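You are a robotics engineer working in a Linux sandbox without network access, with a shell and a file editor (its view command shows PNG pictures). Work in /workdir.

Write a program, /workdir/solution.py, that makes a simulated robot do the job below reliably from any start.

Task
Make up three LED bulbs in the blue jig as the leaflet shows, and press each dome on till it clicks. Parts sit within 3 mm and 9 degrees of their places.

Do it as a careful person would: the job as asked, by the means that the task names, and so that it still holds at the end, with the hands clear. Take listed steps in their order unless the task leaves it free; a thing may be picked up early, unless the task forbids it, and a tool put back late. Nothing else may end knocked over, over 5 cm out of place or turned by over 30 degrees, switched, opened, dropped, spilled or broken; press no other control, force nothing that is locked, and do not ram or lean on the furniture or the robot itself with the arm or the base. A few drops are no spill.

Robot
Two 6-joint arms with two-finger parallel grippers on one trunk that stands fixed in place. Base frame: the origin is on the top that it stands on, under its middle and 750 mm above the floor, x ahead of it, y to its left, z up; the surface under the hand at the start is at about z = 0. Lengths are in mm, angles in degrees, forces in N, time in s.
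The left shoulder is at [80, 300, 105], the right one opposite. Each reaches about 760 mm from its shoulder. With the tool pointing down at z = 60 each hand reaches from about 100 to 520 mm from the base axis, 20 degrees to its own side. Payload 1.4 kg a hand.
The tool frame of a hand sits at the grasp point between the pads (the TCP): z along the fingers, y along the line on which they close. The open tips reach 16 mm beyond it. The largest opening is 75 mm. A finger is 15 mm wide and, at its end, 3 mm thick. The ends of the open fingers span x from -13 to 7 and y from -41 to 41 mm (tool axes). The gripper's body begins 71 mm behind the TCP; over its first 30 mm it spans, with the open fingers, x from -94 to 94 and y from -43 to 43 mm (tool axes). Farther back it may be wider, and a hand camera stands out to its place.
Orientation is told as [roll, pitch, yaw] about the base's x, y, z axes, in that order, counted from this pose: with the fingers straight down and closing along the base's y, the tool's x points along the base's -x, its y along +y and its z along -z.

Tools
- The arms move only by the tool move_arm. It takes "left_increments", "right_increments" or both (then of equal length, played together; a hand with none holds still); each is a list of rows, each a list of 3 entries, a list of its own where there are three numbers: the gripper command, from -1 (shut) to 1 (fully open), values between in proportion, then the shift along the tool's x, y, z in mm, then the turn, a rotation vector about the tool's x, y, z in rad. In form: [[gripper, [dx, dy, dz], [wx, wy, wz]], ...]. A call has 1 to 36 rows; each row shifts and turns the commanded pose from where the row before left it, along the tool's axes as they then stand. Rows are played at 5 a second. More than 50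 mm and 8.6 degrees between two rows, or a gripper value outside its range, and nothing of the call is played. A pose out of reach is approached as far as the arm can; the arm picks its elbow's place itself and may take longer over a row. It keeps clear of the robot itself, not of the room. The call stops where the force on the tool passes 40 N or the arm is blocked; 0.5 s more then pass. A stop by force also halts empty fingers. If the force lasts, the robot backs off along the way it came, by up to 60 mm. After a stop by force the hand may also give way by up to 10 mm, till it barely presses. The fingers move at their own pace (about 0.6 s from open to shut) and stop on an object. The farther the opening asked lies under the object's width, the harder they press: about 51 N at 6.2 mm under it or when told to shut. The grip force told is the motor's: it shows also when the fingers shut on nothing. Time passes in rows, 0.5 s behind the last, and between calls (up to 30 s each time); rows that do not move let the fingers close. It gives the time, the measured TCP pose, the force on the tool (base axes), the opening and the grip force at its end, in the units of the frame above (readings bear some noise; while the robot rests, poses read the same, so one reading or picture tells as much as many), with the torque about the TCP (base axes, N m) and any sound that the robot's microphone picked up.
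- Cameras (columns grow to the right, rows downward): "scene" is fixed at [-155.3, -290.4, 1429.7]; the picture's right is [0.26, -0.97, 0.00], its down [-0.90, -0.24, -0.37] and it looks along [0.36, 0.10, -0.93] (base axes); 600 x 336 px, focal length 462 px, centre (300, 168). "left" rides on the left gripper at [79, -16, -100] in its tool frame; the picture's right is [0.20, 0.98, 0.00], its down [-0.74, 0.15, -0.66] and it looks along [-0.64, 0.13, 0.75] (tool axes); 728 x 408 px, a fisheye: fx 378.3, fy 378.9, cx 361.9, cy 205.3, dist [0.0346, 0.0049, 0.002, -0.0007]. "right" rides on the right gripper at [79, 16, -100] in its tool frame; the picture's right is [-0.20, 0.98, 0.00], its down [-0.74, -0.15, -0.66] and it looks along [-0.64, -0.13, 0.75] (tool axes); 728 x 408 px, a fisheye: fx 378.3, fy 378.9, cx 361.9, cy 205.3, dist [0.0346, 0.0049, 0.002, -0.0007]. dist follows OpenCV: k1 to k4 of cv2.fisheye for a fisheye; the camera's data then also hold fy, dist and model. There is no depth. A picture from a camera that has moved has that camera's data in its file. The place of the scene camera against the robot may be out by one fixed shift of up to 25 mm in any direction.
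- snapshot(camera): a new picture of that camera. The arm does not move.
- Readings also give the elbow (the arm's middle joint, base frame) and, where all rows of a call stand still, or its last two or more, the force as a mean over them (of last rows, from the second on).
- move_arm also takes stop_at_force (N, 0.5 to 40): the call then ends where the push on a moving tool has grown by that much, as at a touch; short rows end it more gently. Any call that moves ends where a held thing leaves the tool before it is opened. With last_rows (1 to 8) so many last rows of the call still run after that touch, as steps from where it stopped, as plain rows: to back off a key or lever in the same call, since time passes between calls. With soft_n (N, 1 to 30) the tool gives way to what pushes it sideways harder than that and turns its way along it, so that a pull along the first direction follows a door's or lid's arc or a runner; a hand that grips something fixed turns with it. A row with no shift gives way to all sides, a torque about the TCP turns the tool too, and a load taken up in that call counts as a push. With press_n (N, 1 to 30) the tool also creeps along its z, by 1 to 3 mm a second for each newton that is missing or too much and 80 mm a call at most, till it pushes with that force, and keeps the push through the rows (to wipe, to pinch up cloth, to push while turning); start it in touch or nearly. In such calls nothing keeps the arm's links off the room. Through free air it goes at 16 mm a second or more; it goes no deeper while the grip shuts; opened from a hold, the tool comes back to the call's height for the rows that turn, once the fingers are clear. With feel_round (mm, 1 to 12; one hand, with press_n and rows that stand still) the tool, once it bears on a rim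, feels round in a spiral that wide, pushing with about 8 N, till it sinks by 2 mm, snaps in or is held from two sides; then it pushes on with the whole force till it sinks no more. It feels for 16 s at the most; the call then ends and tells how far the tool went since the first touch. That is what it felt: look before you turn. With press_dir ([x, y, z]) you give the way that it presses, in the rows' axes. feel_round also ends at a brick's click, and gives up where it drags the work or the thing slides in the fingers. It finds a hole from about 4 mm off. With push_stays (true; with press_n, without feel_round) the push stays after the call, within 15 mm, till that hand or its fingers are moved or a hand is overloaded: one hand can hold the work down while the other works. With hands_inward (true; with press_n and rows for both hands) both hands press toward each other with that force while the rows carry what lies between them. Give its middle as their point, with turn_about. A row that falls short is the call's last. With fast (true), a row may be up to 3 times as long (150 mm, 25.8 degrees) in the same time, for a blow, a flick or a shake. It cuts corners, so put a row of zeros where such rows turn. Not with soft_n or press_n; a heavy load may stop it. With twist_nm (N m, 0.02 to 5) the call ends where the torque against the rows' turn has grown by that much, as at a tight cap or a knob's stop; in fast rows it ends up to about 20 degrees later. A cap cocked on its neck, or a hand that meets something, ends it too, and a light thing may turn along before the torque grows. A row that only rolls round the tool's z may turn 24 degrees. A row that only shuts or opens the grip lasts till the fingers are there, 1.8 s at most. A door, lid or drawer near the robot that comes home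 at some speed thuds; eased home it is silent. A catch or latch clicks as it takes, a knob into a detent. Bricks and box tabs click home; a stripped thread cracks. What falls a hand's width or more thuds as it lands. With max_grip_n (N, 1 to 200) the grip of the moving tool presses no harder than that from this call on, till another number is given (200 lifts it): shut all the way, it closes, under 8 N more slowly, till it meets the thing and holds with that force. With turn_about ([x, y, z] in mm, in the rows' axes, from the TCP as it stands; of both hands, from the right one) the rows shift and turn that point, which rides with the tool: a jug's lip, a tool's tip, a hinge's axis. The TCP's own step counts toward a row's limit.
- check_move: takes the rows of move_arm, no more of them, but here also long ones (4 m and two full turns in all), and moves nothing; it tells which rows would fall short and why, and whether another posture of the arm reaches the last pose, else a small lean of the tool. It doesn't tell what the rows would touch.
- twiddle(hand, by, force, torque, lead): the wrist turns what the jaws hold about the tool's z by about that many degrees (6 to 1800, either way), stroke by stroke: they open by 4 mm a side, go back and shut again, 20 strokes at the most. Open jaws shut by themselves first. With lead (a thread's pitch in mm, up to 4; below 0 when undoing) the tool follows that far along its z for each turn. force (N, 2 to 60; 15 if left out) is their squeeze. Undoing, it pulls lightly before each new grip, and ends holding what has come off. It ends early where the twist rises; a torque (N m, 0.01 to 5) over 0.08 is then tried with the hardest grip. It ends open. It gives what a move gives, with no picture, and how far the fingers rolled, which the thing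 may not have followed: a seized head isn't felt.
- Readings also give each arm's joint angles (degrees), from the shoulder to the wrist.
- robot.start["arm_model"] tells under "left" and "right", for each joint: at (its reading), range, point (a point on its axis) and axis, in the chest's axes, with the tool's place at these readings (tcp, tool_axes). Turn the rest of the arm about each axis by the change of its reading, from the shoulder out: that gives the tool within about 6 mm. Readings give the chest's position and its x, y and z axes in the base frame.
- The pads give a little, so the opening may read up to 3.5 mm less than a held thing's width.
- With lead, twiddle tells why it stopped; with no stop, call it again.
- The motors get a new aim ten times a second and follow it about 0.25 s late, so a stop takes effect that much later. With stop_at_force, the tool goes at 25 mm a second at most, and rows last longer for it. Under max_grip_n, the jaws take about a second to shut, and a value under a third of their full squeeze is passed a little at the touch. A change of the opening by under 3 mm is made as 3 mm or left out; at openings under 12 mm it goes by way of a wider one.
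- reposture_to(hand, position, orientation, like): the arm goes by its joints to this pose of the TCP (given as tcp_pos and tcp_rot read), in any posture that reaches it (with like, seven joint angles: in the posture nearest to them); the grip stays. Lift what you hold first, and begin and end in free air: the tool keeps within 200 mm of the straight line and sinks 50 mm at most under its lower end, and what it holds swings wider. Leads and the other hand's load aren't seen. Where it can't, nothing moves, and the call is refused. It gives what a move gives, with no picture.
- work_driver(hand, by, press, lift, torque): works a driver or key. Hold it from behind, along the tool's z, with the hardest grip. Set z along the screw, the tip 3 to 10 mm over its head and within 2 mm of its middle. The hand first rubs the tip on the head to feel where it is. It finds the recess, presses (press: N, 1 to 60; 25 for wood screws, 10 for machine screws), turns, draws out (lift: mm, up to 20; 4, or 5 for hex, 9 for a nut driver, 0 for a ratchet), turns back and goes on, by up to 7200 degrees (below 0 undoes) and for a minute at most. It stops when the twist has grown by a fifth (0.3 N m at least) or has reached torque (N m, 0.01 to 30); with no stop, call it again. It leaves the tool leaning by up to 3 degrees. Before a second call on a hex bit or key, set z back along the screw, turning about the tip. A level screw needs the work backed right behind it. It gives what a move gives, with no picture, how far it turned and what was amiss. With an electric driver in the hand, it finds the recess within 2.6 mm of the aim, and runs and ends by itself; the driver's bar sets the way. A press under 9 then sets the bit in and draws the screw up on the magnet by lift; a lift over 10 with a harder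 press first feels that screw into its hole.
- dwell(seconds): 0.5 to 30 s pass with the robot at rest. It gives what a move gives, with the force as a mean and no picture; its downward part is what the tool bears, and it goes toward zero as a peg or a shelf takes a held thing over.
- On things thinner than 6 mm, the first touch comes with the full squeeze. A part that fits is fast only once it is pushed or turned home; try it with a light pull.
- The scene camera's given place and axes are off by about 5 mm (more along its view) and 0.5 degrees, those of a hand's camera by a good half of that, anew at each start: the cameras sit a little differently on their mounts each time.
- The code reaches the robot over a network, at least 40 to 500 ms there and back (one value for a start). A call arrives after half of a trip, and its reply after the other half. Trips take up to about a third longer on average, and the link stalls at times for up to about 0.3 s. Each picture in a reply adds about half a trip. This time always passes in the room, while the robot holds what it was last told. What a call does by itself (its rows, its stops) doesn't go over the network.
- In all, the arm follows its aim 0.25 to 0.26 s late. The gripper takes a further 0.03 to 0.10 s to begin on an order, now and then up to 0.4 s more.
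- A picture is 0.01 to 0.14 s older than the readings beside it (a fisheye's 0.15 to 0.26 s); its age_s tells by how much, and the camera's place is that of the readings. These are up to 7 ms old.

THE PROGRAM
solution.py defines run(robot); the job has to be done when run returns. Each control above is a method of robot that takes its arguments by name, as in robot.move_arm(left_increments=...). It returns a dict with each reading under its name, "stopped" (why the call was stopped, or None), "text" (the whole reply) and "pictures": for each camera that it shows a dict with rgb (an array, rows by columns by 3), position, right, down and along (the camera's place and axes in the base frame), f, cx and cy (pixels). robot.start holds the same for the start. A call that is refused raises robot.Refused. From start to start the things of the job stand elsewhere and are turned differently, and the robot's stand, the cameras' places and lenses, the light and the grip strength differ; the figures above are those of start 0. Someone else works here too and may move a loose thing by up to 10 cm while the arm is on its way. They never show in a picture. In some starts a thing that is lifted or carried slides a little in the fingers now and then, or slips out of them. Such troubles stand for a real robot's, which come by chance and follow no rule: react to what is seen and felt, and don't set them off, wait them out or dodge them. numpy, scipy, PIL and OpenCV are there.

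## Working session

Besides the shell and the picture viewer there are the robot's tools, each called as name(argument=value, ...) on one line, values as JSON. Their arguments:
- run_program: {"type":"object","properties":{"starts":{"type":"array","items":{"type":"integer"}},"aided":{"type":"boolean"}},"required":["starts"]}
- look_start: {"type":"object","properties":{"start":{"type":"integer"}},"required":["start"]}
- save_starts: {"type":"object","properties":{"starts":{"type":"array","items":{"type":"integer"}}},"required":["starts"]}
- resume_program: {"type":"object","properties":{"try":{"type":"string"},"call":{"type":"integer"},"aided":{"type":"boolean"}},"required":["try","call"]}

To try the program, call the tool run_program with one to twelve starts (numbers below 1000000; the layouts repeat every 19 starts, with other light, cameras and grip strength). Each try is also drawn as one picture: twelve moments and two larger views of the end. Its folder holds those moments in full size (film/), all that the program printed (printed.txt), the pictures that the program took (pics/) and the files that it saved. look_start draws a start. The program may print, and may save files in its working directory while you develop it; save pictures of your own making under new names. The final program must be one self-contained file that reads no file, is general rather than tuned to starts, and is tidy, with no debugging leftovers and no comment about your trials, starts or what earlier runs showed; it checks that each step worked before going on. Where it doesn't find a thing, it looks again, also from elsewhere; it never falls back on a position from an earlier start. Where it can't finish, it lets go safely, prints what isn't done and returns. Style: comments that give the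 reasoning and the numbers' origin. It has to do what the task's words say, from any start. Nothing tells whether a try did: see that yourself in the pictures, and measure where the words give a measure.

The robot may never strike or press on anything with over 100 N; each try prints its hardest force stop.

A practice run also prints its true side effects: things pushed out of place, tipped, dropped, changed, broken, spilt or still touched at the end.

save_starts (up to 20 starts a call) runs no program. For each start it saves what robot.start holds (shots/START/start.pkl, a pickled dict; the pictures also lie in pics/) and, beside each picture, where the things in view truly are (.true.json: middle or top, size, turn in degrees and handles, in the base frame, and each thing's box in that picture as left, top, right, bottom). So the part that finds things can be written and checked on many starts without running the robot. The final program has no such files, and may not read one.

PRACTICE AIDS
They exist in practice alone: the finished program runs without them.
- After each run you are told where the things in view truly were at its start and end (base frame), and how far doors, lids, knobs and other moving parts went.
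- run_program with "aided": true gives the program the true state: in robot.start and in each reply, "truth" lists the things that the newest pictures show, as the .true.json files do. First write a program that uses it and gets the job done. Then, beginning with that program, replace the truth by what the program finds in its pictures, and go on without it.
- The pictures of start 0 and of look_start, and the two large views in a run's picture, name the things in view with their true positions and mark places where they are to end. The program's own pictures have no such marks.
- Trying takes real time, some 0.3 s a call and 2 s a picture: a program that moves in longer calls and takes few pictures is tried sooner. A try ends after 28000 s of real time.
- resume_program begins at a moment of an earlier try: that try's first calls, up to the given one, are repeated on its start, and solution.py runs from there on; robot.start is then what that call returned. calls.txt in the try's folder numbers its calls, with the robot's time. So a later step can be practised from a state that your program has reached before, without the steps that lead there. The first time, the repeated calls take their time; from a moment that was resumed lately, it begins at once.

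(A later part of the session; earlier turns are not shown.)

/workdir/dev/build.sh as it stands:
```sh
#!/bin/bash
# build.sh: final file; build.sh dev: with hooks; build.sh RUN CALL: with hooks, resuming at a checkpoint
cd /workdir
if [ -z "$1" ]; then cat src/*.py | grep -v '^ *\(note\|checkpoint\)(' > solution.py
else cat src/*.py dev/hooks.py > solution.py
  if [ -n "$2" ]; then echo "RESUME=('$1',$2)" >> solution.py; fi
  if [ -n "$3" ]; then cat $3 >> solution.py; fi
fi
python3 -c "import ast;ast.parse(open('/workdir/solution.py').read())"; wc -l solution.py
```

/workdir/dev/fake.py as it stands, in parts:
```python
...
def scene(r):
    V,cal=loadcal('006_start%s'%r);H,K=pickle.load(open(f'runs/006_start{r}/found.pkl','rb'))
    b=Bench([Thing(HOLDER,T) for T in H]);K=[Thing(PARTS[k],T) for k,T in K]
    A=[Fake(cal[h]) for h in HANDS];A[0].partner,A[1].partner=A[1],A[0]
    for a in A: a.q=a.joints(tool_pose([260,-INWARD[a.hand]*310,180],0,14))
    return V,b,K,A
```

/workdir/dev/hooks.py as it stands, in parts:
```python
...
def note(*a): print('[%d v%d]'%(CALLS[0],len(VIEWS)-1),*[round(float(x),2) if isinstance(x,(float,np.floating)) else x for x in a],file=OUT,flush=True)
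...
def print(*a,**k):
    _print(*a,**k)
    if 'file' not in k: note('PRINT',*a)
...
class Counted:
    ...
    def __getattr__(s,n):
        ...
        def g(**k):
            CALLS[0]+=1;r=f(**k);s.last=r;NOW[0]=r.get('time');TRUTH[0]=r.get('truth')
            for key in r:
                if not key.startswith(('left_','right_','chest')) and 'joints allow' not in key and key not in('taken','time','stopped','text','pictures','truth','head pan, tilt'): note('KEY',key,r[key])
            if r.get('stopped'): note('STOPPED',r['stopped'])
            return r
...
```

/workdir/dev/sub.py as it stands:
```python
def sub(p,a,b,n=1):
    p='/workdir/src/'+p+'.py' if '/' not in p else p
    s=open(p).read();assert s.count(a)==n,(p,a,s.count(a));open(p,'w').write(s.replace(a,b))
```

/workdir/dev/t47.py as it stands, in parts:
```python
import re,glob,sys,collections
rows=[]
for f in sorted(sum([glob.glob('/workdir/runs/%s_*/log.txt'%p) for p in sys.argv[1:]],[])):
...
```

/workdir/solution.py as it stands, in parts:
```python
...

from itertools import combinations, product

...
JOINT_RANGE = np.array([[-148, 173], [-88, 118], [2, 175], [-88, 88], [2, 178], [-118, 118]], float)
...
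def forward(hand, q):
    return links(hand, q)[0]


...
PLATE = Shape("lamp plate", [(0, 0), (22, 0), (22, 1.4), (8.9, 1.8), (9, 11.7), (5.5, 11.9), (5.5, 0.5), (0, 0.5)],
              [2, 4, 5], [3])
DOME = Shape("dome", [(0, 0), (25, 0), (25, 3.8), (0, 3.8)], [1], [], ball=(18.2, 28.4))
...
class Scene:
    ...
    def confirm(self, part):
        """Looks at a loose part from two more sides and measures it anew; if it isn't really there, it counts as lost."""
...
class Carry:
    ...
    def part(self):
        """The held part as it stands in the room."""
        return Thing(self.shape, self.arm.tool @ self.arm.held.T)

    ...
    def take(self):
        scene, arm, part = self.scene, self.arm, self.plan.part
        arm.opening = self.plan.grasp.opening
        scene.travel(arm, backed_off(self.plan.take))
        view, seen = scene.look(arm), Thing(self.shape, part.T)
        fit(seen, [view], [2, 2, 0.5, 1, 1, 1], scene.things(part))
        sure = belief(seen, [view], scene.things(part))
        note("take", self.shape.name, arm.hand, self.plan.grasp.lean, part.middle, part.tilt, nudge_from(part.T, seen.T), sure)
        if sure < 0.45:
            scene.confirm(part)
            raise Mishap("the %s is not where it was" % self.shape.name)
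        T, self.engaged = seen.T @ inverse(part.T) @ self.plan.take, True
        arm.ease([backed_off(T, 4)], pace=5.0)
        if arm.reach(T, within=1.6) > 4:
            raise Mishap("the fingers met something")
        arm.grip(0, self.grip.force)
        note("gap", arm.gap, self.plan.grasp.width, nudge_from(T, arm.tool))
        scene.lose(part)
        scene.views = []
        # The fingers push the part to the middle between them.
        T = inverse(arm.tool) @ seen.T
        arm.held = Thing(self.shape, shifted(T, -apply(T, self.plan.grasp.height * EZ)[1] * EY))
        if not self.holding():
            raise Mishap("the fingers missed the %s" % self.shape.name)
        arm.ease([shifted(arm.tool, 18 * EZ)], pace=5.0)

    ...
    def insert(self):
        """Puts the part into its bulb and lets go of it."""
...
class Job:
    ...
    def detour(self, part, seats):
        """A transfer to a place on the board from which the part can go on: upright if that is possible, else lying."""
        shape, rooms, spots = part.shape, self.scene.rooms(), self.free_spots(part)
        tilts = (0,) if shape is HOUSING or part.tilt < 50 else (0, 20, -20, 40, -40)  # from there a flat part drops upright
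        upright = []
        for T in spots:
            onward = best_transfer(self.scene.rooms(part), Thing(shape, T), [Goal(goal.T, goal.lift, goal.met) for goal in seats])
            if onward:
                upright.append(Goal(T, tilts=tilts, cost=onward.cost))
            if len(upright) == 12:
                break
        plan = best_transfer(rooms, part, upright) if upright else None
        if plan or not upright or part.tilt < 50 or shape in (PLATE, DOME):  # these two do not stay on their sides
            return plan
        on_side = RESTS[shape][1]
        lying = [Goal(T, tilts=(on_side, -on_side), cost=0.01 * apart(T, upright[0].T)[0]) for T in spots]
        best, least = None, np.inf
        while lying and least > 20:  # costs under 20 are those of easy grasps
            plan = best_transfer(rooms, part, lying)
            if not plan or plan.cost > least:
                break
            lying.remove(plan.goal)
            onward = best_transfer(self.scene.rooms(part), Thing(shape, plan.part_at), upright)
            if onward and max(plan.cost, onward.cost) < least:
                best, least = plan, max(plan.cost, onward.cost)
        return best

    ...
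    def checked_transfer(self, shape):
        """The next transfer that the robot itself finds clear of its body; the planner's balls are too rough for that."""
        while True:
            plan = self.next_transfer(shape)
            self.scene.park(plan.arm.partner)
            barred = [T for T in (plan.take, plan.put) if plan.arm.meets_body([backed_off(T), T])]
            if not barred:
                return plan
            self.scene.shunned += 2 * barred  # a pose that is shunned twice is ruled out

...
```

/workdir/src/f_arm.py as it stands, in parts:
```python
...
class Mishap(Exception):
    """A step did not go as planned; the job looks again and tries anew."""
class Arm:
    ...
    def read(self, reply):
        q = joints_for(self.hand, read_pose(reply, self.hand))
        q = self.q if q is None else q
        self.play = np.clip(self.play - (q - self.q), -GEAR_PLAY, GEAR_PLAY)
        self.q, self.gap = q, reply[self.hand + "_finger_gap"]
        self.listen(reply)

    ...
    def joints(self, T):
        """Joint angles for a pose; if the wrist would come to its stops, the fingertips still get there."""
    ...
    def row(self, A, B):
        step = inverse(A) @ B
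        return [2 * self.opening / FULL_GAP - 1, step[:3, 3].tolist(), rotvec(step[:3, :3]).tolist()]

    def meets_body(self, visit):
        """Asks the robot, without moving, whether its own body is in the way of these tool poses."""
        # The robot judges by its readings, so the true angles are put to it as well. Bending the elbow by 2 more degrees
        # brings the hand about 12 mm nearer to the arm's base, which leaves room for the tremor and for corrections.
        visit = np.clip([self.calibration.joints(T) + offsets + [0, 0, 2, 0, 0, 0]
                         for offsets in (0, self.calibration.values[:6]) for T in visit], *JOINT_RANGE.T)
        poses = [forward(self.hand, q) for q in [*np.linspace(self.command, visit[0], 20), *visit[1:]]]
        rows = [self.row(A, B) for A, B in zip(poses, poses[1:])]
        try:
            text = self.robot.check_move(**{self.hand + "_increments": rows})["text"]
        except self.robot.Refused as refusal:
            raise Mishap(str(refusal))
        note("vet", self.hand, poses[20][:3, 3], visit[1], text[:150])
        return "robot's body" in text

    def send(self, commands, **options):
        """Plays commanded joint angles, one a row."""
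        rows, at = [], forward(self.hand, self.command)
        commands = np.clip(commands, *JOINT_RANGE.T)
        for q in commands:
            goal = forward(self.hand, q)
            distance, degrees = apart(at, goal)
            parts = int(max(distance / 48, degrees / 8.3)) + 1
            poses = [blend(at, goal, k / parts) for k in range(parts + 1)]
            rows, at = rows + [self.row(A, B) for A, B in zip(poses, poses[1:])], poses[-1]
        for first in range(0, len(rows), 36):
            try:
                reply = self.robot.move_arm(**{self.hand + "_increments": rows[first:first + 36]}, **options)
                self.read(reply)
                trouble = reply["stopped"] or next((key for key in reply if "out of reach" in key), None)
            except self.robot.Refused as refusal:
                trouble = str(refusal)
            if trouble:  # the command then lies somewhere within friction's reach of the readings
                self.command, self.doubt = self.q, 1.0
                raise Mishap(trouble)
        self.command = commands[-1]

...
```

run_program(starts=[108,70,60,58,112,111], aided=true)

```text
start 108: the program ran to its end; ended at 1004 s after 450 calls; force stops 0; side effects: none; picture: runs/049_start108/film.png
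truly, at the start (base frame, mm): bulb housing middle [392.0, 87.0, 45.0], turned 99.0 degrees; green driver board middle [444.0, -162.0, 26.0], turned -61.0 degrees; yellow-dotted lamp plate middle [304.0, -400.0, 26.0], turned -90.0 degrees; bulb housing middle [478.0, 119.0, 45.0], turned 169.0 degrees; yellow-dotted lamp plate middle [304.0, -475.0, 26.0], turned -90.0 degrees; bulb housing middle [278.0, 133.0, 45.0], turned 75.0 degrees; green driver board middle [461.0, 203.0, 26.0], turned -145.0 degrees; yellow-dotted lamp plate middle [304.0, -550.0, 26.0], turned -90.0 degrees; opal dome middle [409.0, -251.0, 35.0], turned -52.0 degrees; opal dome middle [350.0, -627.0, 35.0], turned 175.0 degrees; opal dome middle [489.0, -531.0, 35.0], turned 111.0 degrees; bulb job board middle [359.0, -190.0, 19.0], turned -90.0 degrees; blue bulb jig middle [314.0, -190.0, 35.0], turned -90.0 degrees; bulb leaflet middle [628.0, -158.0, 133.0], turned -90.0 degrees
truly, at the end (base frame, mm): bulb housing middle [314.0, -190.0, 73.0], turned 89.0 degrees; green driver board middle [315.0, -190.0, 94.0], turned -107.0 degrees; bulb housing middle [314.0, -285.0, 73.0], turned -92.0 degrees; green driver board middle [314.0, -285.0, 94.0], turned 55.0 degrees; bulb housing middle [314.0, -95.0, 73.0], turned 94.0 degrees; green driver board middle [314.0, -95.0, 94.0], turned 171.0 degrees; opal dome middle [314.0, -95.0, 123.0], turned 53.0 degrees; opal dome middle [314.0, -285.0, 123.0], turned -140.0 degrees; opal dome middle [314.0, -190.0, 123.0], turned 156.0 degrees; blue bulb jig middle [314.0, -190.0, 35.0], turned -90.0 degrees; bulb job board middle [359.0, -190.0, 19.0], turned -90.0 degrees; bulb leaflet middle [628.0, -158.0, 133.0], turned -90.0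 degrees
Setback: the housing is not where it was
Setback: no free way
Setback: the fingers met something

start 70: the program ran to its end; ended at 1102 s after 447 calls; force stops 0; side effects: none; picture: runs/049_start70/film.png
truly, at the start (base frame, mm): bulb housing middle [392.0, 87.0, 45.0], turned 99.0 degrees; green driver board middle [444.0, -162.0, 26.0], turned -61.0 degrees; yellow-dotted lamp plate middle [304.0, -400.0, 26.0], turned -90.0 degrees; bulb housing middle [478.0, 119.0, 45.0], turned 169.0 degrees; green driver board middle [177.0, 152.0, 9.0], turned 122.0 degrees; yellow-dotted lamp plate middle [304.0, -475.0, 26.0], turned -90.0 degrees; bulb housing middle [278.0, 133.0, 45.0], turned 75.0 degrees; green driver board middle [461.0, 203.0, 26.0], turned -145.0 degrees; yellow-dotted lamp plate middle [304.0, -550.0, 26.0], turned -90.0 degrees; opal dome middle [409.0, -251.0, 35.0], turned -52.0 degrees; opal dome middle [350.0, -627.0, 35.0], turned 175.0 degrees; opal dome middle [489.0, -531.0, 35.0], turned 111.0 degrees; bulb job board middle [359.0, -190.0, 19.0], turned -90.0 degrees; blue bulb jig middle [314.0, -190.0, 35.0], turned -90.0 degrees; bulb leaflet middle [628.0, -158.0, 133.0], turned -90.0 degrees
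truly, at the end (base frame, mm): bulb housing middle [314.0, -190.0, 73.0], turned 89.0 degrees; green driver board middle [314.0, -190.0, 94.0], turned -91.0 degrees; bulb housing middle [314.0, -285.0, 73.0], turned 89.0 degrees; green driver board middle [314.0, -285.0, 94.0], turned 107.0 degrees; bulb housing middle [314.0, -95.0, 73.0], turned 90.0 degrees; green driver board middle [314.0, -95.0, 94.0], turned 170.0 degrees; opal dome middle [314.0, -95.0, 123.0], turned 53.0 degrees; opal dome middle [314.0, -285.0, 123.0], turned -141.0 degrees; opal dome middle [314.0, -190.0, 123.0], turned 156.0 degrees; blue bulb jig middle [314.0, -190.0, 35.0], turned -90.0 degrees; bulb job board middle [359.0, -190.0, 19.0], turned -90.0 degrees; bulb leaflet middle [628.0, -158.0, 133.0], turned -90.0 degrees
Setback: no free way
Setback: no free way

start 60: the program ran to its end; ended at 757 s after 359 calls; force stops 0; side effects: none; picture: runs/049_start60/film.png
truly, at the start (base frame, mm): bulb housing middle [158.0, 211.0, 45.0], turned -121.0 degrees; green driver board middle [419.0, -99.0, 26.0], turned 95.0 degrees; yellow-dotted lamp plate middle [254.0, -350.0, 26.0], turned -90.0 degrees; bulb housing middle [174.0, -125.0, 45.0], turned -150.0 degrees; green driver board middle [337.0, 275.0, 26.0], turned -155.0 degrees; yellow-dotted lamp plate middle [254.0, -425.0, 26.0], turned -90.0 degrees; bulb housing middle [198.0, 71.0, 45.0], turned 26.0 degrees; green driver board middle [430.0, 257.0, 26.0], turned -61.0 degrees; yellow-dotted lamp plate middle [254.0, -500.0, 26.0], turned -90.0 degrees; opal dome middle [399.0, -280.0, 35.0], turned 132.0 degrees; opal dome middle [159.0, -385.0, 35.0], turned 65.0 degrees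; opal dome middle [175.0, -262.0, 35.0], turned -10.0 degrees; bulb job board middle [309.0, -140.0, 19.0], turned -90.0 degrees; blue bulb jig middle [264.0, -140.0, 35.0], turned -90.0 degrees; bulb leaflet middle [577.0, -145.0, 133.0], turned -91.0 degrees
truly, at the end (base frame, mm): bulb housing middle [264.0, -235.0, 73.0], turned 88.0 degrees; green driver board middle [264.0, -235.0, 94.0], turned 51.0 degrees; yellow-dotted lamp plate middle [264.0, -44.0, 99.0], turned -24.0 degrees; bulb housing middle [264.0, -45.0, 73.0], turned -94.0 degrees; green driver board middle [264.0, -45.0, 94.0], turned 156.0 degrees; yellow-dotted lamp plate middle [264.0, -140.0, 99.0], turned -39.0 degrees; bulb housing middle [264.0, -140.0, 73.0], turned -88.0 degrees; green driver board middle [264.0, -140.0, 94.0], turned -130.0 degrees; yellow-dotted lamp plate middle [264.0, -235.0, 99.0], turned -30.0 degrees; opal dome middle [264.0, -235.0, 123.0], turned 118.0 degrees; opal dome middle [264.0, -45.0, 123.0], turned -53.0 degrees; opal dome middle [264.0, -140.0, 123.0], turned -24.0 degrees; blue bulb jig middle [264.0, -140.0, 35.0], turned -90.0 degrees; bulb job board middle [309.0, -140.0, 19.0], turned -90.0 degrees; bulb leaflet middle [577.0, -145.0, 133.0], turned -91.0 degrees

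start 58: the program ran to its end; ended at 904 s after 409 calls; force stops 0; side effects: none; picture: runs/049_start58/film.png
truly, at the start (base frame, mm): bulb housing middle [234.0, 149.0, 45.0], turned 82.0 degrees; green driver board middle [341.0, -63.0, 26.0], turned 9.0 degrees; yellow-dotted lamp plate middle [254.0, -300.0, 26.0], turned -90.0 degrees; bulb housing middle [339.0, 406.0, 20.0], turned -168.0 degrees; green driver board middle [359.0, 230.0, 26.0], turned 106.0 degrees; yellow-dotted lamp plate middle [254.0, -375.0, 26.0], turned -90.0 degrees; bulb housing middle [456.0, 193.0, 45.0], turned -64.0 degrees; green driver board middle [156.0, 270.0, 26.0], turned -175.0 degrees; yellow-dotted lamp plate middle [254.0, -450.0, 26.0], turned -90.0 degrees; opal dome middle [426.0, -179.0, 35.0], turned -16.0 degrees; opal dome middle [338.0, -335.0, 35.0], turned 50.0 degrees; opal dome middle [336.0, -524.0, 35.0], turned 40.0 degrees; bulb job board middle [309.0, -90.0, 19.0], turned -90.0 degrees; blue bulb jig middle [264.0, -90.0, 35.0], turned -90.0 degrees; bulb leaflet middle [577.0, -101.0, 133.0], turned -91.0 degrees
truly, at the end (base frame, mm): bulb housing middle [264.0, -90.0, 73.0], turned 88.0 degrees; green driver board middle [264.0, -90.0, 94.0], turned 40.0 degrees; bulb housing middle [264.0, -185.0, 73.0], turned -92.0 degrees; green driver board middle [264.0, 5.0, 94.0], turned 79.0 degrees; bulb housing middle [264.0, 5.0, 73.0], turned -87.0 degrees; green driver board middle [264.0, -185.0, 94.0], turned -160.0 degrees; yellow-dotted lamp plate middle [264.0, -90.0, 99.0], turned -25.0 degrees; opal dome middle [264.0, 5.0, 123.0], turned 0.0 degrees; opal dome middle [264.0, -90.0, 123.0], turned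 111.0 degrees; opal dome middle [264.0, -185.0, 123.0], turned 116.0 degrees; blue bulb jig middle [264.0, -90.0, 35.0], turned -90.0 degrees; bulb job board middle [309.0, -90.0, 19.0], turned -90.0 degrees; bulb leaflet middle [577.0, -101.0, 133.0], turned -91.0 degrees
Setback: the driver board is not where it was

start 112: the program ran to its end; ended at 796 s after 348 calls; force stops 0; side effects: none; picture: runs/049_start112/film.png
truly, at the start (base frame, mm): bulb housing middle [164.0, 63.0, 45.0], turned -64.0 degrees; green driver board middle [389.0, 191.0, 26.0], turned -45.0 degrees; yellow-dotted lamp plate middle [254.0, -200.0, 26.0], turned -90.0 degrees; bulb housing middle [177.0, 224.0, 45.0], turned 178.0 degrees; green driver board middle [346.0, 248.0, 26.0], turned -29.0 degrees; yellow-dotted lamp plate middle [254.0, -275.0, 26.0], turned -90.0 degrees; bulb housing middle [333.0, 465.0, 33.0], turned 167.0 degrees; green driver board middle [252.0, 448.0, 26.0], turned 16.0 degrees; yellow-dotted lamp plate middle [254.0, -350.0, 26.0], turned -90.0 degrees; opal dome middle [371.0, -57.0, 35.0], turned -172.0 degrees; opal dome middle [282.0, -423.0, 35.0], turned -102.0 degrees; bulb job board middle [309.0, 10.0, 19.0], turned -90.0 degrees; bulb leaflet middle [582.0, 22.0, 133.0], turned -91.0 degrees; blue bulb jig middle [264.0, 10.0, 35.0], turned -90.0 degrees
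truly, at the end (base frame, mm): bulb housing middle [264.0, -85.0, 73.0], turned -91.0 degrees; bulb housing middle [264.0, 10.0, 73.0], turned 91.0 degrees; bulb housing middle [264.0, 105.0, 73.0], turned 94.0 degrees; opal dome middle [264.0, 105.0, 123.0], turned -143.0 degrees; opal dome middle [264.0, 10.0, 123.0], turned -12.0 degrees; opal dome middle [264.0, -85.0, 123.0], turned 9.0 degrees; blue bulb jig middle [264.0, 10.0, 35.0], turned -90.0 degrees; bulb job board middle [309.0, 10.0, 19.0], turned -90.0 degrees; bulb leaflet middle [582.0, 22.0, 133.0], turned -91.0 degrees; new armature middle [169.0, -710.0, 78.0], turned -90.0 degrees

start 111: the program ran to its end; ended at 962 s after 433 calls; force stops 0; side effects: none; picture: runs/049_start111/film.png
truly, at the start (base frame, mm): bulb housing middle [215.0, 110.0, 45.0], turned 116.0 degrees; green driver board middle [454.0, -183.0, 26.0], turned -174.0 degrees; yellow-dotted lamp plate middle [304.0, -400.0, 26.0], turned -90.0 degrees; bulb housing middle [226.0, 283.0, 20.0], turned -166.0 degrees; green driver board middle [374.0, 218.0, 26.0], turned 180.0 degrees; yellow-dotted lamp plate middle [304.0, -475.0, 26.0], turned -90.0 degrees; bulb housing middle [210.0, -7.0, 45.0], turned -40.0 degrees; green driver board middle [485.0, 139.0, 26.0], turned 163.0 degrees; yellow-dotted lamp plate middle [304.0, -550.0, 26.0], turned -90.0 degrees; opal dome middle [456.0, -312.0, 35.0], turned -169.0 degrees; opal dome middle [212.0, -306.0, 35.0], turned 75.0 degrees; opal dome middle [211.0, -439.0, 35.0], turned 167.0 degrees; bulb job board middle [359.0, -190.0, 19.0], turned -90.0 degrees; blue bulb jig middle [314.0, -190.0, 35.0], turned -90.0 degrees;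 bulb leaflet middle [626.0, -234.0, 133.0], turned -89.0 degrees
truly, at the end (base frame, mm): bulb housing middle [314.0, -95.0, 73.0], turned 93.0 degrees; green driver board middle [314.0, -285.0, 94.0], turned 139.0 degrees; bulb housing middle [314.0, -190.0, 73.0], turned -91.0 degrees; green driver board middle [314.0, -95.0, 94.0], turned 137.0 degrees; bulb housing middle [314.0, -285.0, 73.0], turned -91.0 degrees; green driver board middle [315.0, -190.0, 94.0], turned 89.0 degrees; opal dome middle [314.0, -190.0, 123.0], turned 175.0 degrees; opal dome middle [314.0, -95.0, 123.0], turned -164.0 degrees; opal dome middle [314.0, -285.0, 123.0], turned -120.0 degrees; blue bulb jig middle [314.0, -190.0, 35.0], turned -90.0 degrees; bulb job board middle [359.0, -190.0, 19.0], turned -90.0 degrees; bulb leaflet middle [626.0, -234.0, 133.0], turned -89.0 degrees
Setback: the housing is not where it was
Setback: the housing is not where it was
Setback: stopped in row 6 (left hand): the held thing left the tool; the commanded pose is now the measured one
Setback: right hand out of reach, approached as far as the arm can
Setback: right hand out of reach, approached as far as the arm can
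```

```bash
cd /workdir && for r in 108 70 111; do echo == $r; grep -E "PLAN|PRINT|fall short|KEY .*reach|STOPPED|spot|confirm|take" runs/049_start$r/log.txt | grep -v "KEY left hand would\|KEY right hand would" | cut -c1-215 | grep -v "lamp plate\| dome " ; done; for r in 60 58 112; do echo == $r; grep -E "vet.*fall short" runs/049_start$r/log.txt | cut -c1-200; done
```

```text
== 108
[53 v24] KEY every row is in reach 
[54 v24] KEY every row is in reach 
[54 v24] PLAN housing left 4.36 lean 30 h 56.0 [272.68 133.1   44.89] 0.3 -> [308.04 -95.46  40.  ] 0.0
[56 v25] take housing left 30 [272.68 133.1   44.89] 0.3 [-0.08  0.49  0.18  0.33 -0.03 -0.  ] 0.7
[74 v27] KEY every row is in reach 
[75 v27] KEY every row is in reach 
[75 v27] PLAN housing right 5.14 lean 30 h 56.0 [386.66  86.9   45.01] 0.45 -> [ 307.86 -190.55   40.  ] 0.0
[77 v28] take housing right 30 [386.66  86.9   45.01] 0.45 [-1.32 -0.49  0.34 -0.17  0.99 -0.  ] 0.7
[98 v30] KEY every row is in reach 
[99 v30] KEY every row is in reach 
[99 v30] PLAN housing left 4.02 lean 20 h 56.0 [473.06 118.8   45.19] 1.52 -> [233.15 -40.4   12.  ] 0.0
[101 v31] take housing left 20 [473.06 118.8   45.19] 1.52 [ 0.68 -1.2   0.16  0.33  0.44  0.01] 0.07
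[105 v33] confirm housing 0.07 [471.8  117.39  46.89] 8.84
[105 v33] PRINT Setback: the housing is not where it was
[107 v34] spot housing [473.06 118.8   22.  ] [405. 126.  32.] t73 0.98
[111 v36] confirm housing 1.0 [405.24 125.35  31.64] 73.26
[113 v36] KEY every row is in reach 
[114 v36] KEY every row is in reach 
[114 v36] PLAN housing right 12.11 lean 50 h 56.0 [405.24 125.35  31.64] 73.26 -> [ 392.57 -340.71   12.  ] 0.0
[116 v37] take housing right 50 [405.24 125.35  31.64] 73.26 [-0.18 -0.23  1.98  0.53  0.51  0.48] 0.94
[130 v39] spot housing [ 394.27 -341.52   45.58] [ 394. -341.   45.] t0 0.90
[134 v41] confirm housing 0.8 [ 394.23 -340.86   44.8 ] 0.43
[135 v41] KEY every row is in reach 
[136 v41] KEY every row is in reach 
[136 v41] PLAN housing right 1.28 lean 20 h 56.0 [ 394.23 -340.86   44.8 ] 0.43 -> [ 307.67 -285.63   40.  ] 0.0
[138 v42] take housing right 20 [ 394.23 -340.86   44.8 ] 0.43 [-0.47 -0.03  0.14  0.1   0.36 -0.  ] 0.77
[156 v44] KEY every row is in reach 
[157 v44] KEY every row is in reach 
[157 v44] PLAN driver board left 4.88 lean 30 h 18.0 [456.43 203.35  25.32] 2.58 -> [308.04 -95.46  80.  ] 0.0
[159 v45] take driver board left 30 [456.43 203.35  25.32] 2.58 [ 0.45 -0.39 -0.33 -1.69 -0.78 -0.09] 0.84
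[178 v47] KEY every row is in reach 
[179 v47] KEY every row is in reach 
[179 v47] PLAN driver board right 4.75 lean 10 h 18.0 [ 438.18 -162.91   25.57] 0.74 -> [ 307.86 -190.55   80.  ] 0.0
[181 v48] take driver board right 10 [ 438.18 -162.91   25.57] 0.74 [ 0.12  0.52 -0.45  0.29  0.23  0.  ] 0.74
[200 v50] vet left [159.66 163.64   8.5 ] [101.98 -11.21 157.15  42.6  123.23 -70.4 ] left hand would fall short: row 19, 20, 21, 22 (row 19: the arm would meet the robot's body; short by 7.0 mm and 7.0 degrees; no 
[201 v50] KEY every row is in reach 
[202 v50] KEY every row is in reach 
[203 v50] KEY every row is in reach 
[203 v50] PLAN driver board left 45.13 lean -80 h 0.6 [170.85 152.41   9.7 ] 115.43 -> [397.44 -83.11  22.03] 40.0
[205 v51] take driver board left -80 [170.85 152.41   9.7 ] 115.43 [-0.48  0.03 -0.66 -0.44  2.96  0.86] 0.64
[210 v51] PRINT Setback: no free way
[219 v53] spot driver board [171.13 152.86   9.36] [172. 152.  10.] t112 0.71
[223 v55] confirm driver board 0.71 [173.   151.77   8.22] 115.81
[224 v55] KEY every row is in reach 
[225 v55] KEY every row is in reach 
[225 v55] PLAN driver board left 55.38 lean -80 h 0.6 [173.   151.77   8.22] 115.81 -> [ 397.34 -133.11   22.03] 40.0
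[227 v56] take driver board left -80 [173.   151.77   8.22] 115.81 [ 0.4   0.76  0.05 -0.12  3.66 -0.07] 0.69
[234 v56] PRINT Setback: the fingers met something
[238 v56] vet left [177.64 160.01  16.78] [ 78.69  -4.84 141.01  56.6  105.92 -88.28] left hand would fall short: row 9, 10, 11, 12, 13, 14, 15, 16, 17, 18, 19, 20, 21, 22 (row 9: the arm would meet the robot's body
[239 v56] KEY every row is in reach 
[240 v56] KEY every row is in reach 
[241 v56] KEY every row is in reach 
[241 v56] PLAN driver board left 22.12 lean -110 h 0.6 [173.   151.77   8.22] 115.81 -> [405.77 206.03  27.09] 113.0
[243 v57] take driver board left -110 [173.   151.77   8.22] 115.81 [ 0.03  1.12 -0.05 -0.05 -0.13  0.1 ] 0.47
[260 v59] spot driver board [393.93 208.49  22.28] [391. 208.  24.] t113 0.67
[264 v61] confirm driver board 0.71 [391.93 207.83  21.99] 116.97
[265 v61] KEY every row is in reach 
[266 v61] KEY every row is in reach 
[266 v61] PLAN driver board left 37.62 lean -70 h 0.6 [391.93 207.83  21.99] 116.97 -> [435.32 -82.31  22.03] 40.0
[268 v62] take driver board left -70 [391.93 207.83  21.99] 116.97 [-0.95  0.98 -0.93  0.25  2.77  1.24] 0.68
[282 v64] spot driver board [433.23 -91.35  32.58] [437. -76.  24.] t1 0.83
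[287 v66] confirm driver board 0.82 [436.69 -76.79  25.75] 0.39
[288 v66] KEY every row is in reach 
[289 v66] KEY every row is in reach 
[289 v66] PLAN driver board right 2.99 lean 10 h 18.0 [436.69 -76.79  25.75] 0.39 -> [ 307.67 -285.63   80.  ] 0.0
[291 v67] take driver board right 10 [436.69 -76.79  25.75] 0.39 [ 0.24  0.11 -0.25  0.05 -0.25 -0.  ] 0.69
[310 v69] KEY every row is in reach 
[311 v69] KEY every row is in reach 
[330 v72] KEY every row is in reach 
[331 v72] KEY every row is in reach 
[350 v75] KEY every row is in reach 
[351 v75] KEY every row is in reach 
[370 v78] KEY every row is in reach 
[371 v78] KEY every row is in reach 
[396 v81] KEY every row is in reach 
[397 v81] KEY every row is in reach 
[423 v84] KEY every row is in reach 
[424 v84] KEY every row is in reach 
== 70
[53 v24] KEY every row is in reach 
[54 v24] KEY every row is in reach 
[54 v24] PLAN housing left 4.16 lean 30 h 56.0 [272.95 132.82  44.94] 0.41 -> [308.18 -95.91  40.  ] 0.0
[56 v25] take housing left 30 [272.95 132.82  44.94] 0.41 [-0.57  0.66  0.46  0.22  0.23 -0.  ] 0.68
[74 v27] KEY every row is in reach 
[75 v27] KEY every row is in reach 
[75 v27] PLAN housing right 5.15 lean 30 h 56.0 [387.03  86.46  45.1 ] 0.57 -> [ 308.02 -191.05   40.  ] 0.0
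[77 v28] take housing right 30 [387.03  86.46  45.1 ] 0.57 [-1.34 -0.52  0.39 -0.05  0.94 -0.  ] 0.74
[95 v30] KEY every row is in reach 
[96 v30] KEY every row is in reach 
[96 v30] PLAN housing left 4.0 lean 20 h 56.0 [473.58 118.41  45.31] 1.51 -> [233.3  -40.89  12.  ] 0.0
[98 v31] take housing left 20 [473.58 118.41  45.31] 1.51 [-1.77  0.39  0.63 -0.05  1.75 -0.  ] 0.73
[111 v33] spot housing [234.47 -41.74  45.35] [235. -42.  45.] t0 0.78
[116 v35] confirm housing 0.77 [235.18 -42.42  44.99] 0.17
[117 v35] KEY every row is in reach 
[118 v35] KEY every row is in reach 
[118 v35] PLAN housing right 1.11 lean 20 h 56.0 [235.18 -42.42  44.99] 0.17 -> [ 307.81 -286.16   40.  ] 0.0
[120 v36] take housing right 20 [235.18 -42.42  44.99] 0.17 [-0.47 -0.12  0.23 -0.02  0.17 -0.  ] 0.75
[138 v38] KEY every row is in reach 
[139 v38] KEY every row is in reach 
[139 v38] PLAN driver board left 4.82 lean 30 h 18.0 [456.93 203.05  25.42] 3.23 -> [308.18 -95.91  80.  ] 0.0
[141 v39] take driver board left 30 [456.93 203.05  25.42] 3.23 [ 0.12 -0.23 -0.22 -1.97 -0.43 -0.11] 0.82
[162 v41] KEY every row is in reach 
[163 v41] KEY every row is in reach 
[163 v41] PLAN driver board right 5.34 lean 10 h 18.0 [ 438.54 -163.32   25.54] 0.66 -> [ 308.02 -191.05   80.  ] 0.0
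[165 v42] take driver board right 10 [ 438.54 -163.32   25.54] 0.66 [ 0.07  0.39 -0.44  0.4   0.12  0.  ] 0.74
[184 v44] vet left [159.99 163.54   8.32] [101.84 -11.2  157.18  42.52 123.21 -70.8 ] left hand would fall short: row 19, 20, 21, 22 (row 19: the arm would meet the robot's body; short by 8.0 mm and 8.0 degrees; no 
[185 v44] KEY every row is in reach 
[186 v44] KEY every row is in reach 
[187 v44] KEY every row is in reach 
[187 v44] PLAN driver board left 45.1 lean -80 h 0.6 [170.89 152.26   9.69] 115.42 -> [397.59 -83.61  22.03] 40.0
[189 v45] take driver board left -80 [170.89 152.26   9.69] 115.42 [ 0.76 -0.27 -0.45  0.68  0.16 -1.44] 0.66
[194 v45] PRINT Setback: no free way
[203 v47] spot driver board [171.32 152.29   9.34] [170. 151.  10.] t112 0.64
[207 v49] confirm driver board 0.7 [172.14 150.93   8.57] 117.05
[208 v49] KEY every row is in reach 
[209 v49] KEY every row is in reach 
[209 v49] PLAN driver board left 54.9 lean -80 h 0.6 [172.14 150.93   8.57] 117.05 -> [ 397.49 -133.61   22.03] 40.0
[211 v50] take driver board left -80 [172.14 150.93   8.57] 117.05 [ 0.6   0.47  0.29  0.48  1.17 -1.01] 0.53
[216 v50] PRINT Setback: no free way
[225 v52] spot driver board [172.98 150.76   9.02] [176. 151.   9.] t117 0.62
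[229 v54] confirm driver board 0.75 [173.45 150.01   8.38] 115.78
[230 v54] KEY every row is in reach 
[231 v54] KEY every row is in reach 
[231 v54] PLAN driver board left 23.46 lean 100 h 0.6 [173.45 150.01   8.38] 115.78 -> [ 245.67 -140.89   27.09] 113.0
[233 v55] take driver board left 100 [173.45 150.01   8.38] 115.78 [-0.3   0.65 -0.19  0.57  0.13 -1.19] 0.77
[247 v57] spot driver board [ 234.42 -141.85   22.49] [ 232. -142.   18.] t115 0.79
[252 v59] confirm driver board 0.33 [ 232.04 -141.55   21.5 ] 116.9
[257 v61] confirm driver board 0.67 [ 233.23 -141.65   21.78] 112.38
[259 v61] KEY every row is in reach 
[260 v61] KEY every row is in reach 
[260 v61] PLAN driver board right 20.15 lean -70 h 18.0 [ 233.23 -141.65   21.78] 112.38 -> [ 468.62 -183.77   22.03] 40.0
[262 v62] take driver board right -70 [ 233.23 -141.65   21.78] 112.38 [-2.64  0.09  0.88  0.22 -0.61 -0.59] 0.63
[277 v64] spot driver board [ 473.62 -191.07   34.88] [ 465. -178.   23.] t1 0.73 [ 462. -183.   25.] t170 0.70
[281 v66] confirm driver board 0.82 [ 464.75 -178.96   25.77] 0.4
[282 v66] KEY every row is in reach 
[283 v66] KEY every row is in reach 
[283 v66] PLAN driver board right 3.53 lean 10 h 18.0 [ 464.75 -178.96   25.77] 0.4 -> [ 307.81 -286.16   80.  ] 0.0
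[285 v67] take driver board right 10 [ 464.75 -178.96   25.77] 0.4 [ 0.15  0.13 -0.3  -0.49 -0.36  0.  ] 0.76
[303 v69] KEY every row is in reach 
[304 v69] KEY every row is in reach 
[323 v72] KEY every row is in reach 
[324 v72] KEY every row is in reach 
[343 v75] KEY every row is in reach 
[344 v75] KEY every row is in reach 
[363 v78] KEY every row is in reach 
[364 v78] KEY every row is in reach 
[393 v81] KEY every row is in reach 
[394 v81] KEY every row is in reach 
[420 v84] KEY every row is in reach 
[421 v84] KEY every row is in reach 
== 111
[53 v24] KEY every row is in reach 
[54 v24] KEY every row is in reach 
[54 v24] PLAN housing right 1.32 lean 20 h 56.0 [213.37 109.17  45.13] 0.16 -> [308.95 -97.99  40.  ] 0.0
[56 v25] take housing right 20 [213.37 109.17  45.13] 0.16 [-0.39 -0.79  0.17 -0.18  0.06 -0.  ] 0.78
[73 v27] KEY every row is in reach 
[74 v27] KEY every row is in reach 
[74 v27] PLAN housing right 1.04 lean 20 h 56.0 [206.36  -7.91  44.92] 0.19 -> [ 305.62 -288.13   40.  ] 0.0
[76 v28] take housing right 20 [206.36  -7.91  44.92] 0.19 [ 0.08 -0.41 -0.14 -0.05 -0.34  0.  ] 0.76
[94 v30] KEY every row is in reach 
[95 v30] KEY every row is in reach 
[95 v30] PLAN housing left 21.22 lean -60 h 56.0 [227.7  281.95  19.59] 74.01 -> [394.04 -94.57  12.  ] 0.0
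[97 v31] take housing left -60 [227.7  281.95  19.59] 74.01 [-0.23  0.53  0.64  0.22  0.07  0.29] 0.37
[101 v33] confirm housing 0.91 [227.58 282.1   19.98] 73.56
[101 v33] PRINT Setback: the housing is not where it was
[102 v33] KEY every row is in reach 
[103 v33] KEY every row is in reach 
[103 v33] PLAN housing left 28.38 lean -60 h 56.0 [227.58 282.1   19.98] 73.56 -> [394.91 -44.58  12.  ] 0.0
[105 v34] take housing left -60 [227.58 282.1   19.98] 73.56 [-0.17  0.31  0.58 -0.08 -0.14  0.21] 0.36
[109 v36] confirm housing 0.93 [227.57 282.11  20.08] 73.62
[109 v36] PRINT Setback: the housing is not where it was
[110 v36] KEY every row is in reach 
[111 v36] KEY every row is in reach 
[111 v36] PLAN housing left 7.22 lean -90 h 56.0 [227.57 282.11  20.08] 73.62 -> [264.16  74.07  22.92] 74.0
[113 v37] take housing left -90 [227.57 282.11  20.08] 73.62 [-0.53  0.56  1.04  0.31  0.29 -0.15] 0.78
[119 v37] STOPPED stopped in row 6 (left hand): the held thing left the tool; the commanded pose is now the measured one
[119 v37] PRINT Setback: stopped in row 6 (left hand): the held thing left the tool; the commanded pose is now the measured one
[124 v38] spot housing [337.04 243.13  22.  ]
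[126 v39] spot housing [412.04 243.13  22.  ]
[128 v40] spot housing [299.54 308.08  22.  ] [194. 261.  21.] t74 0.89 [192. 230.  20.] t62 0.61
[132 v42] confirm housing 0.85 [193.38 262.25  20.34] 73.63
[133 v42] vet left [171.66 250.78  30.69] [ 76.7    7.75 143.42  64.57 116.83 -34.6 ] left hand would fall short: row 10, 11, 12, 13, 14, 15, 16, 17, 18, 19, 20, 21, 22 (row 10: the arm would meet the robot's body; 
[134 v42] KEY every row is in reach 
[135 v42] vet left [170.31 251.29  28.21] [ 57.75 -21.94 148.14  62.15 100.15 -61.3 ] left hand would fall short: row 8, 9, 10, 11, 12, 13, 14, 15, 16, 17, 18, 19, 20, 22 (row 8: the arm would meet the robot's body;
[136 v42] KEY every row is in reach 
[138 v42] vet right [172.02 241.33  29.11] [ 80.17  46.76  63.94  37.6  100.09  14.92] right hand would fall short: row 20 (row 20: the arm would meet the other arm; short by 5.0 mm and 0.0 degrees; another posture 
[139 v42] KEY every row is in reach 
[139 v42] PLAN housing right 22.66 lean -40 h 56.0 [193.38 262.25  20.34] 73.63 -> [ 232.31 -191.75   12.  ] 0.0
[140 v42] KEY right hand out of reach, approached as far as the arm can row 21 (row 21: the arm would meet the other arm; short by 8.0 mm and 1.0 degrees)
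[140 v42] PRINT Setback: right hand out of reach, approached as far as the arm can
[141 v42] vet right [172.02 241.33  29.11] [ 80.17  46.76  63.94  37.6  100.09  14.92] right hand would fall short: row 20 (row 20: the arm would meet the other arm; short by 43.0 mm and 0.0 degrees; another posture
[142 v42] vet right [388.68 -96.46  70.2 ] [10.27 29.07 96.94 58.67 49.04 79.42] right hand would fall short: row 2, 3, 4, 5, 6, 7, 8, 9 (row 2: the arm would meet the other arm; short by 8.0 mm and 2.0 degrees; ano
[142 v42] PLAN housing right 26.9 lean -40 h 56.0 [193.38 262.25  20.34] 73.63 -> [394.04 -94.57  12.  ] 0.0
[143 v42] KEY right hand out of reach, approached as far as the arm can row 2 (row 2: the arm would meet the other arm; short by 6.0 mm and 0.0 degrees)
[143 v42] PRINT Setback: right hand out of reach, approached as far as the arm can
[145 v42] KEY every row is in reach 
[146 v42] KEY every row is in reach 
[146 v42] PLAN housing left 35.48 lean -60 h 56.0 [193.38 262.25  20.34] 73.63 -> [ 393.16 -144.56   12.  ] 0.0
[148 v43] take housing left -60 [193.38 262.25  20.34] 73.63 [ 0.35 -0.09  0.05  0.31 -0.2  -0.02] 0.69
[165 v45] spot housing [ 393.58 -145.89   45.63] [ 393. -145.   44.] t0 0.55
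[170 v47] confirm housing 0.77 [ 394.07 -145.55   44.84] 0.19
[171 v47] KEY every row is in reach 
[172 v47] KEY every row is in reach 
[172 v47] PLAN housing right 2.8 lean 10 h 56.0 [ 394.07 -145.55   44.84] 0.19 -> [ 307.34 -193.08   40.  ] 0.0
[174 v48] take housing right 10 [ 394.07 -145.55   44.84] 0.19 [-0.4   0.41 -0.02  0.49  0.48 -0.  ] 0.81
[194 v50] KEY every row is in reach 
[195 v50] KEY every row is in reach 
[195 v50] PLAN driver board left 4.41 lean 30 h 18.0 [374.82 214.69  25.6 ] 0.71 -> [308.95 -97.99  80.  ] 0.0
[197 v51] take driver board left 30 [374.82 214.69  25.6 ] 0.71 [ 0.74 -0.11 -0.48 -0.76 -2.37 -0.02] 0.8
[216 v53] KEY every row is in reach 
[217 v53] KEY every row is in reach 
[217 v53] PLAN driver board right 4.58 lean 10 h 18.0 [ 447.64 -188.67   25.61] 1.1 -> [ 305.62 -288.13   80.  ] 0.0
[219 v54] take driver board right 10 [ 447.64 -188.67   25.61] 1.1 [ 0.33  0.33 -0.69  1.12 -0.58  0.02] 0.85
[239 v56] KEY every row is in reach 
[240 v56] KEY every row is in reach 
[240 v56] PLAN driver board left 7.93 lean 30 h 18.0 [484.79 133.42  25.59] 1.2 -> [434.03 -95.27  12.  ] 0.0
[242 v57] take driver board left 30 [484.79 133.42  25.59] 1.2 [ 0.28 -0.   -0.17 -0.67 -1.37 -0.02] 0.75
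[261 v59] spot driver board [435.98 -97.03  26.76] [435. -96.  25.] t3 0.76
[266 v61] confirm driver board 0.81 [434.72 -95.68  25.73] 0.2
[267 v61] KEY every row is in reach 
[268 v61] KEY every row is in reach 
[268 v61] PLAN driver board right 3.25 lean 10 h 18.0 [434.72 -95.68  25.73] 0.2 -> [ 307.34 -193.08   80.  ] 0.0
[270 v62] take driver board right 10 [434.72 -95.68  25.73] 0.2 [ 0.2   0.27 -0.41  0.44 -0.19  0.  ] 0.8
[288 v64] KEY every row is in reach 
[289 v64] KEY every row is in reach 
[309 v67] KEY every row is in reach 
[310 v67] KEY every row is in reach 
[329 v70] KEY every row is in reach 
[330 v70] KEY every row is in reach 
[349 v73] KEY every row is in reach 
[350 v73] KEY every row is in reach 
[376 v76] KEY every row is in reach 
[377 v76] KEY every row is in reach 
[406 v79] KEY every row is in reach 
[407 v79] KEY every row is in reach 
== 60
== 58
== 112
```

```bash
cd /workdir && cat > dev/t57.py <<'EOF'
import glob, re, numpy as np
num = lambda s: np.array([float(x) for x in s.split()])
for f in sorted(glob.glob('runs/0[34]*/log.txt')):
    if int(f[5:8]) < 34: continue
    L = open(f).read().split('\n')
    for i, l in enumerate(L):
        m = re.match(r'\[.*?\] take (.+?) (left|right) (-?\d+) \[(.*?)\] ([\d.]+) \[(.*?)\] (-?[\d.]+)', l)
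        if not m or float(m[7]) >= 0.5: continue
        c = re.match(r'\[.*?\] confirm .+? (-?[\d.]+) \[(.*?)\] ([\d.]+)', L[i + 1])
        print('%.2f' % float(m[7]), f[5:-8], m[1], 'lean', m[3], 'tilt', m[5], 'fit shift %.1f' % np.linalg.norm(num(m[6])[:3]), '' if not c else 'confirm %s moved %.1f' % (c[1], np.linalg.norm(num(c[2]) - num(m[4]))))
EOF
python3 dev/t57.py | sort -n | awk '{print}' | cut -c1-120; sed -n '/^def colour_share/,/^def search/p' src/e_find.py; grep -n "BORNE_OUT =" src/*.py
```

```text
0.00 037_start42 dome lean 20 tilt 1.98 fit shift 0.1 confirm 0.0 moved 3.4
0.00 038_start57 driver board lean -90 tilt 112.03 fit shift 1.4 confirm 0.28 moved 5.0
0.00 038_start57 driver board lean 30 tilt 1.61 fit shift 2.4 confirm 0.0 moved 3.6
0.00 040_start70 housing lean 30 tilt 0.72 fit shift 1.5 confirm 0.0 moved 6.4
0.00 040_start73 housing lean -60 tilt 73.69 fit shift 0.8 confirm 0.87 moved 0.2
0.00 040_start82 driver board lean 30 tilt 0.9 fit shift 0.7 confirm 0.0 moved 4.1
0.00 042_start75 dome lean 20 tilt 2.84 fit shift 1.3 confirm 0.02 moved 2.7
0.00 042_start79 driver board lean 20 tilt 1.02 fit shift 0.2 confirm 0.0 moved 0.3
0.00 042_start85 dome lean -30 tilt 59.41 fit shift 1.8 confirm 0.68 moved 0.3
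0.00 049_start58 driver board lean 20 tilt 0.53 fit shift 0.5 confirm 0.0 moved 4.4
0.01 042_start84 dome lean 20 tilt 1.18 fit shift 0.4 confirm 0.02 moved 2.7
0.04 038_start47 housing lean 20 tilt 1.02 fit shift 2.1 confirm 0.03 moved 4.6
0.07 049_start108 housing lean 20 tilt 1.52 fit shift 1.4 confirm 0.07 moved 2.5
0.29 037_start51 driver board lean -100 tilt 115.49 fit shift 1.4 confirm 0.66 moved 0.2
0.32 039_start38 dome lean 30 tilt 17.91 fit shift 1.5 confirm 0.6 moved 0.3
0.33 038_start49 dome lean 20 tilt 1.08 fit shift 6.3 confirm 0.58 moved 7.5
0.34 039_start38 dome lean 40 tilt 18.35 fit shift 1.4 confirm 0.55 moved 0.7
0.34 042_start85 dome lean 20 tilt 16.27 fit shift 1.4 confirm 0.71 moved 1.6
0.35 040_start73 housing lean -60 tilt 73.49 fit shift 0.1 confirm 0.89 moved 0.3
0.36 049_start111 housing lean -60 tilt 73.56 fit shift 0.7 confirm 0.93 moved 0.1
0.37 039_start38 dome lean 70 tilt 79.4 fit shift 1.2 confirm 0.58 moved 0.2
0.37 049_start111 housing lean -60 tilt 74.01 fit shift 0.9 confirm 0.91 moved 0.4
0.38 039_start38 dome lean 20 tilt 18.61 fit shift 2.0 confirm 0.57 moved 0.4
0.45 042_start75 dome lean -70 tilt 102.02 fit shift 2.3 
0.45 042_start85 dome lean -30 tilt 59.26 fit shift 0.9 
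0.46 038_start49 dome lean 20 tilt 0.69 fit shift 0.4 
0.46 039_start38 dome lean 50 tilt 31.4 fit shift 0.2 
0.47 049_start108 driver board lean -110 tilt 115.81 fit shift 1.1 
def colour_share(shape, R, views, origins, others=()):
    colour, radius, height = LOOKS[shape]
    ring = np.array([radius * level(a) + height * EZ for a in range(0, 360, 72)]) @ R.T
    return vote(views, colour, origins[..., None, :] + ring, others)


def edge_belief(thing, views, others):
    """How well edges bear out a thing, from 0 to 1; a single view counts for a little less."""
    shares = support(thing, views, others)
    # The housing's inner edges are white on white, so a third of them never show.
    return np.sum(shares) / (len(shares) + 0.15) * (1.3 if thing.shape is HOUSING else 1.0)


def belief(part, views, others):
    """How well edges and colour bear out a loose part."""
    coloured = colour_share(part.shape, part.T[:3, :3], views, part.T[:3, 3], others)
    return edge_belief(part, views, others) * min(1.0, coloured / 0.35)


def seated_belief(part, views, others):
    """The same in a housing, which hides the usual colours. A plate's rim looks like the bare step, so its LEDs must show."""
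    leds = apply(part.T, [17.5 * level(a) + 2 * EZ for a in range(0, 360, 7)])
    return edge_belief(part, views, others) * (min(1.0, vote(views, yellow_mask, leds) / 0.1) if part.shape is PLATE else 1.0)


def search(shape, views, bench, places, known, tilt, give=2.5):
src/e_find.py:142:BORNE_OUT = 0.5  # true parts get 0.6 to 0.9 of their edges borne out, chance patterns under 0.4
```

```bash
cd /workdir && python3 - <<'EOF'
import sys; sys.path.insert(0, 'dev')
from sub import sub
sub('i_work', '''        if sure < 0.45:
            scene.confirm(part)
''', '''        # A part that has gone rates under 0.1. One that shows badly from here rates about 0.3, but fits where it was.
        if sure < (0.25 if np.linalg.norm(seen.middle - part.middle) < 2.5 else 0.45):
            scene.confirm(part)
''')
sub('i_work', '''        if plan or not upright or part.tilt < 50 or shape in (PLATE, DOME):  # these two do not stay on their sides
            return plan
''', '''        if not upright or part.tilt < 50 or shape in (PLATE, DOME):  # these two do not stay on their sides
            return plan
''')
sub('i_work', '''        best, least = None, np.inf
        while lying''', '''        best, least = plan, plan.cost - 12 if plan else np.inf  # a further step has to be clearly easier
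        while lying''')
s = open('src/f_arm.py').read()
a, b = s.index('    def meets_body'), s.index('    def send(')
s = s[:a] + '''    def meets_robot(self, visit):
        """Asks the robot, without moving, whether its body or its other arm is in the way at these tool poses."""
        # The robot judges by its readings, so the true angles are put to it as well. Bending the elbow by 2 more degrees
        # brings the hand about 12 mm nearer to the arm's base, which leaves room for the tremor and for corrections.
        visit = np.clip([self.calibration.joints(T) + offsets + [0, 0, 2, 0, 0, 0]
                         for offsets in (0, self.calibration.values[:6]) for T in visit], *JOINT_RANGE.T)
        way_there = np.linspace(self.command, visit[0], 20, endpoint=False)
        poses = [forward(self.hand, q) for q in [*way_there, *visit]]
        try:
            reply = self.robot.check_move(**{self.hand + "_increments": [self.row(A, B) for A, B in zip(poses, poses[1:])]})
        except self.robot.Refused as refusal:
            raise Mishap(str(refusal))
        short_rows, _, reason = str(reply.get(self.hand + " hand would fall short", "")).partition("(")
        note("vet", self.hand, poses[21][:3, 3], visit[1], short_rows, reason[:70])
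        return "would meet" in reason and any(int(row) >= len(way_there) for row in re.findall(r"\\d+", short_rows))

''' + s[b:]
open('src/f_arm.py', 'w').write(s)
sub('i_work', 'plan.arm.meets_body(', 'plan.arm.meets_robot(')
sub('i_work', '''finds clear of its body; the planner's balls are too rough for that."""''', '''finds clear of its own parts; the planner's balls are too rough for that."""''')
sub('a_geometry', 'from itertools import', 'import re\nfrom itertools import')
h = open('dev/hooks.py').read().replace("and 'joints allow' not in key", "and 'joints allow' not in key and 'every row' not in key and 'would fall' not in key")
open('dev/hooks.py', 'w').write(h)
EOF
dev/build.sh && python3 dev/lint.py | cut -c1-300; sed -n '/    def detour/,/    def direct/p' solution.py; dev/build.sh dev
```

```text
1894 solution.py
unused def run
[]
    def detour(self, part, seats):
        """A transfer to a place on the board from which the part can go on: upright if that is possible, else lying."""
        shape, rooms, spots = part.shape, self.scene.rooms(), self.free_spots(part)
        tilts = (0,) if shape is HOUSING or part.tilt < 50 else (0, 20, -20, 40, -40)  # from there a flat part drops upright
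        upright = []
        for T in spots:
            onward = best_transfer(self.scene.rooms(part), Thing(shape, T), [Goal(goal.T, goal.lift, goal.met) for goal in seats])
            if onward:
                upright.append(Goal(T, tilts=tilts, cost=onward.cost))
            if len(upright) == 12:
                break
        plan = best_transfer(rooms, part, upright) if upright else None
        if not upright or part.tilt < 50 or shape in (PLATE, DOME):  # these two do not stay on their sides
            return plan
        on_side = RESTS[shape][1]
        lying = [Goal(T, tilts=(on_side, -on_side), cost=0.01 * apart(T, upright[0].T)[0]) for T in spots]
        best, least = plan, plan.cost - 12 if plan else np.inf  # a further step has to be clearly easier
        while lying and least > 20:  # costs under 20 are those of easy grasps
            plan = best_transfer(rooms, part, lying)
            if not plan or plan.cost > least:
                break
            lying.remove(plan.goal)
            onward = best_transfer(self.scene.rooms(part), Thing(shape, plan.part_at), upright)
            if onward and max(plan.cost, onward.cost) < least:
                best, least = plan, max(plan.cost, onward.cost)
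        return best

    def direct(self, part, seats):
1981 solution.py
```

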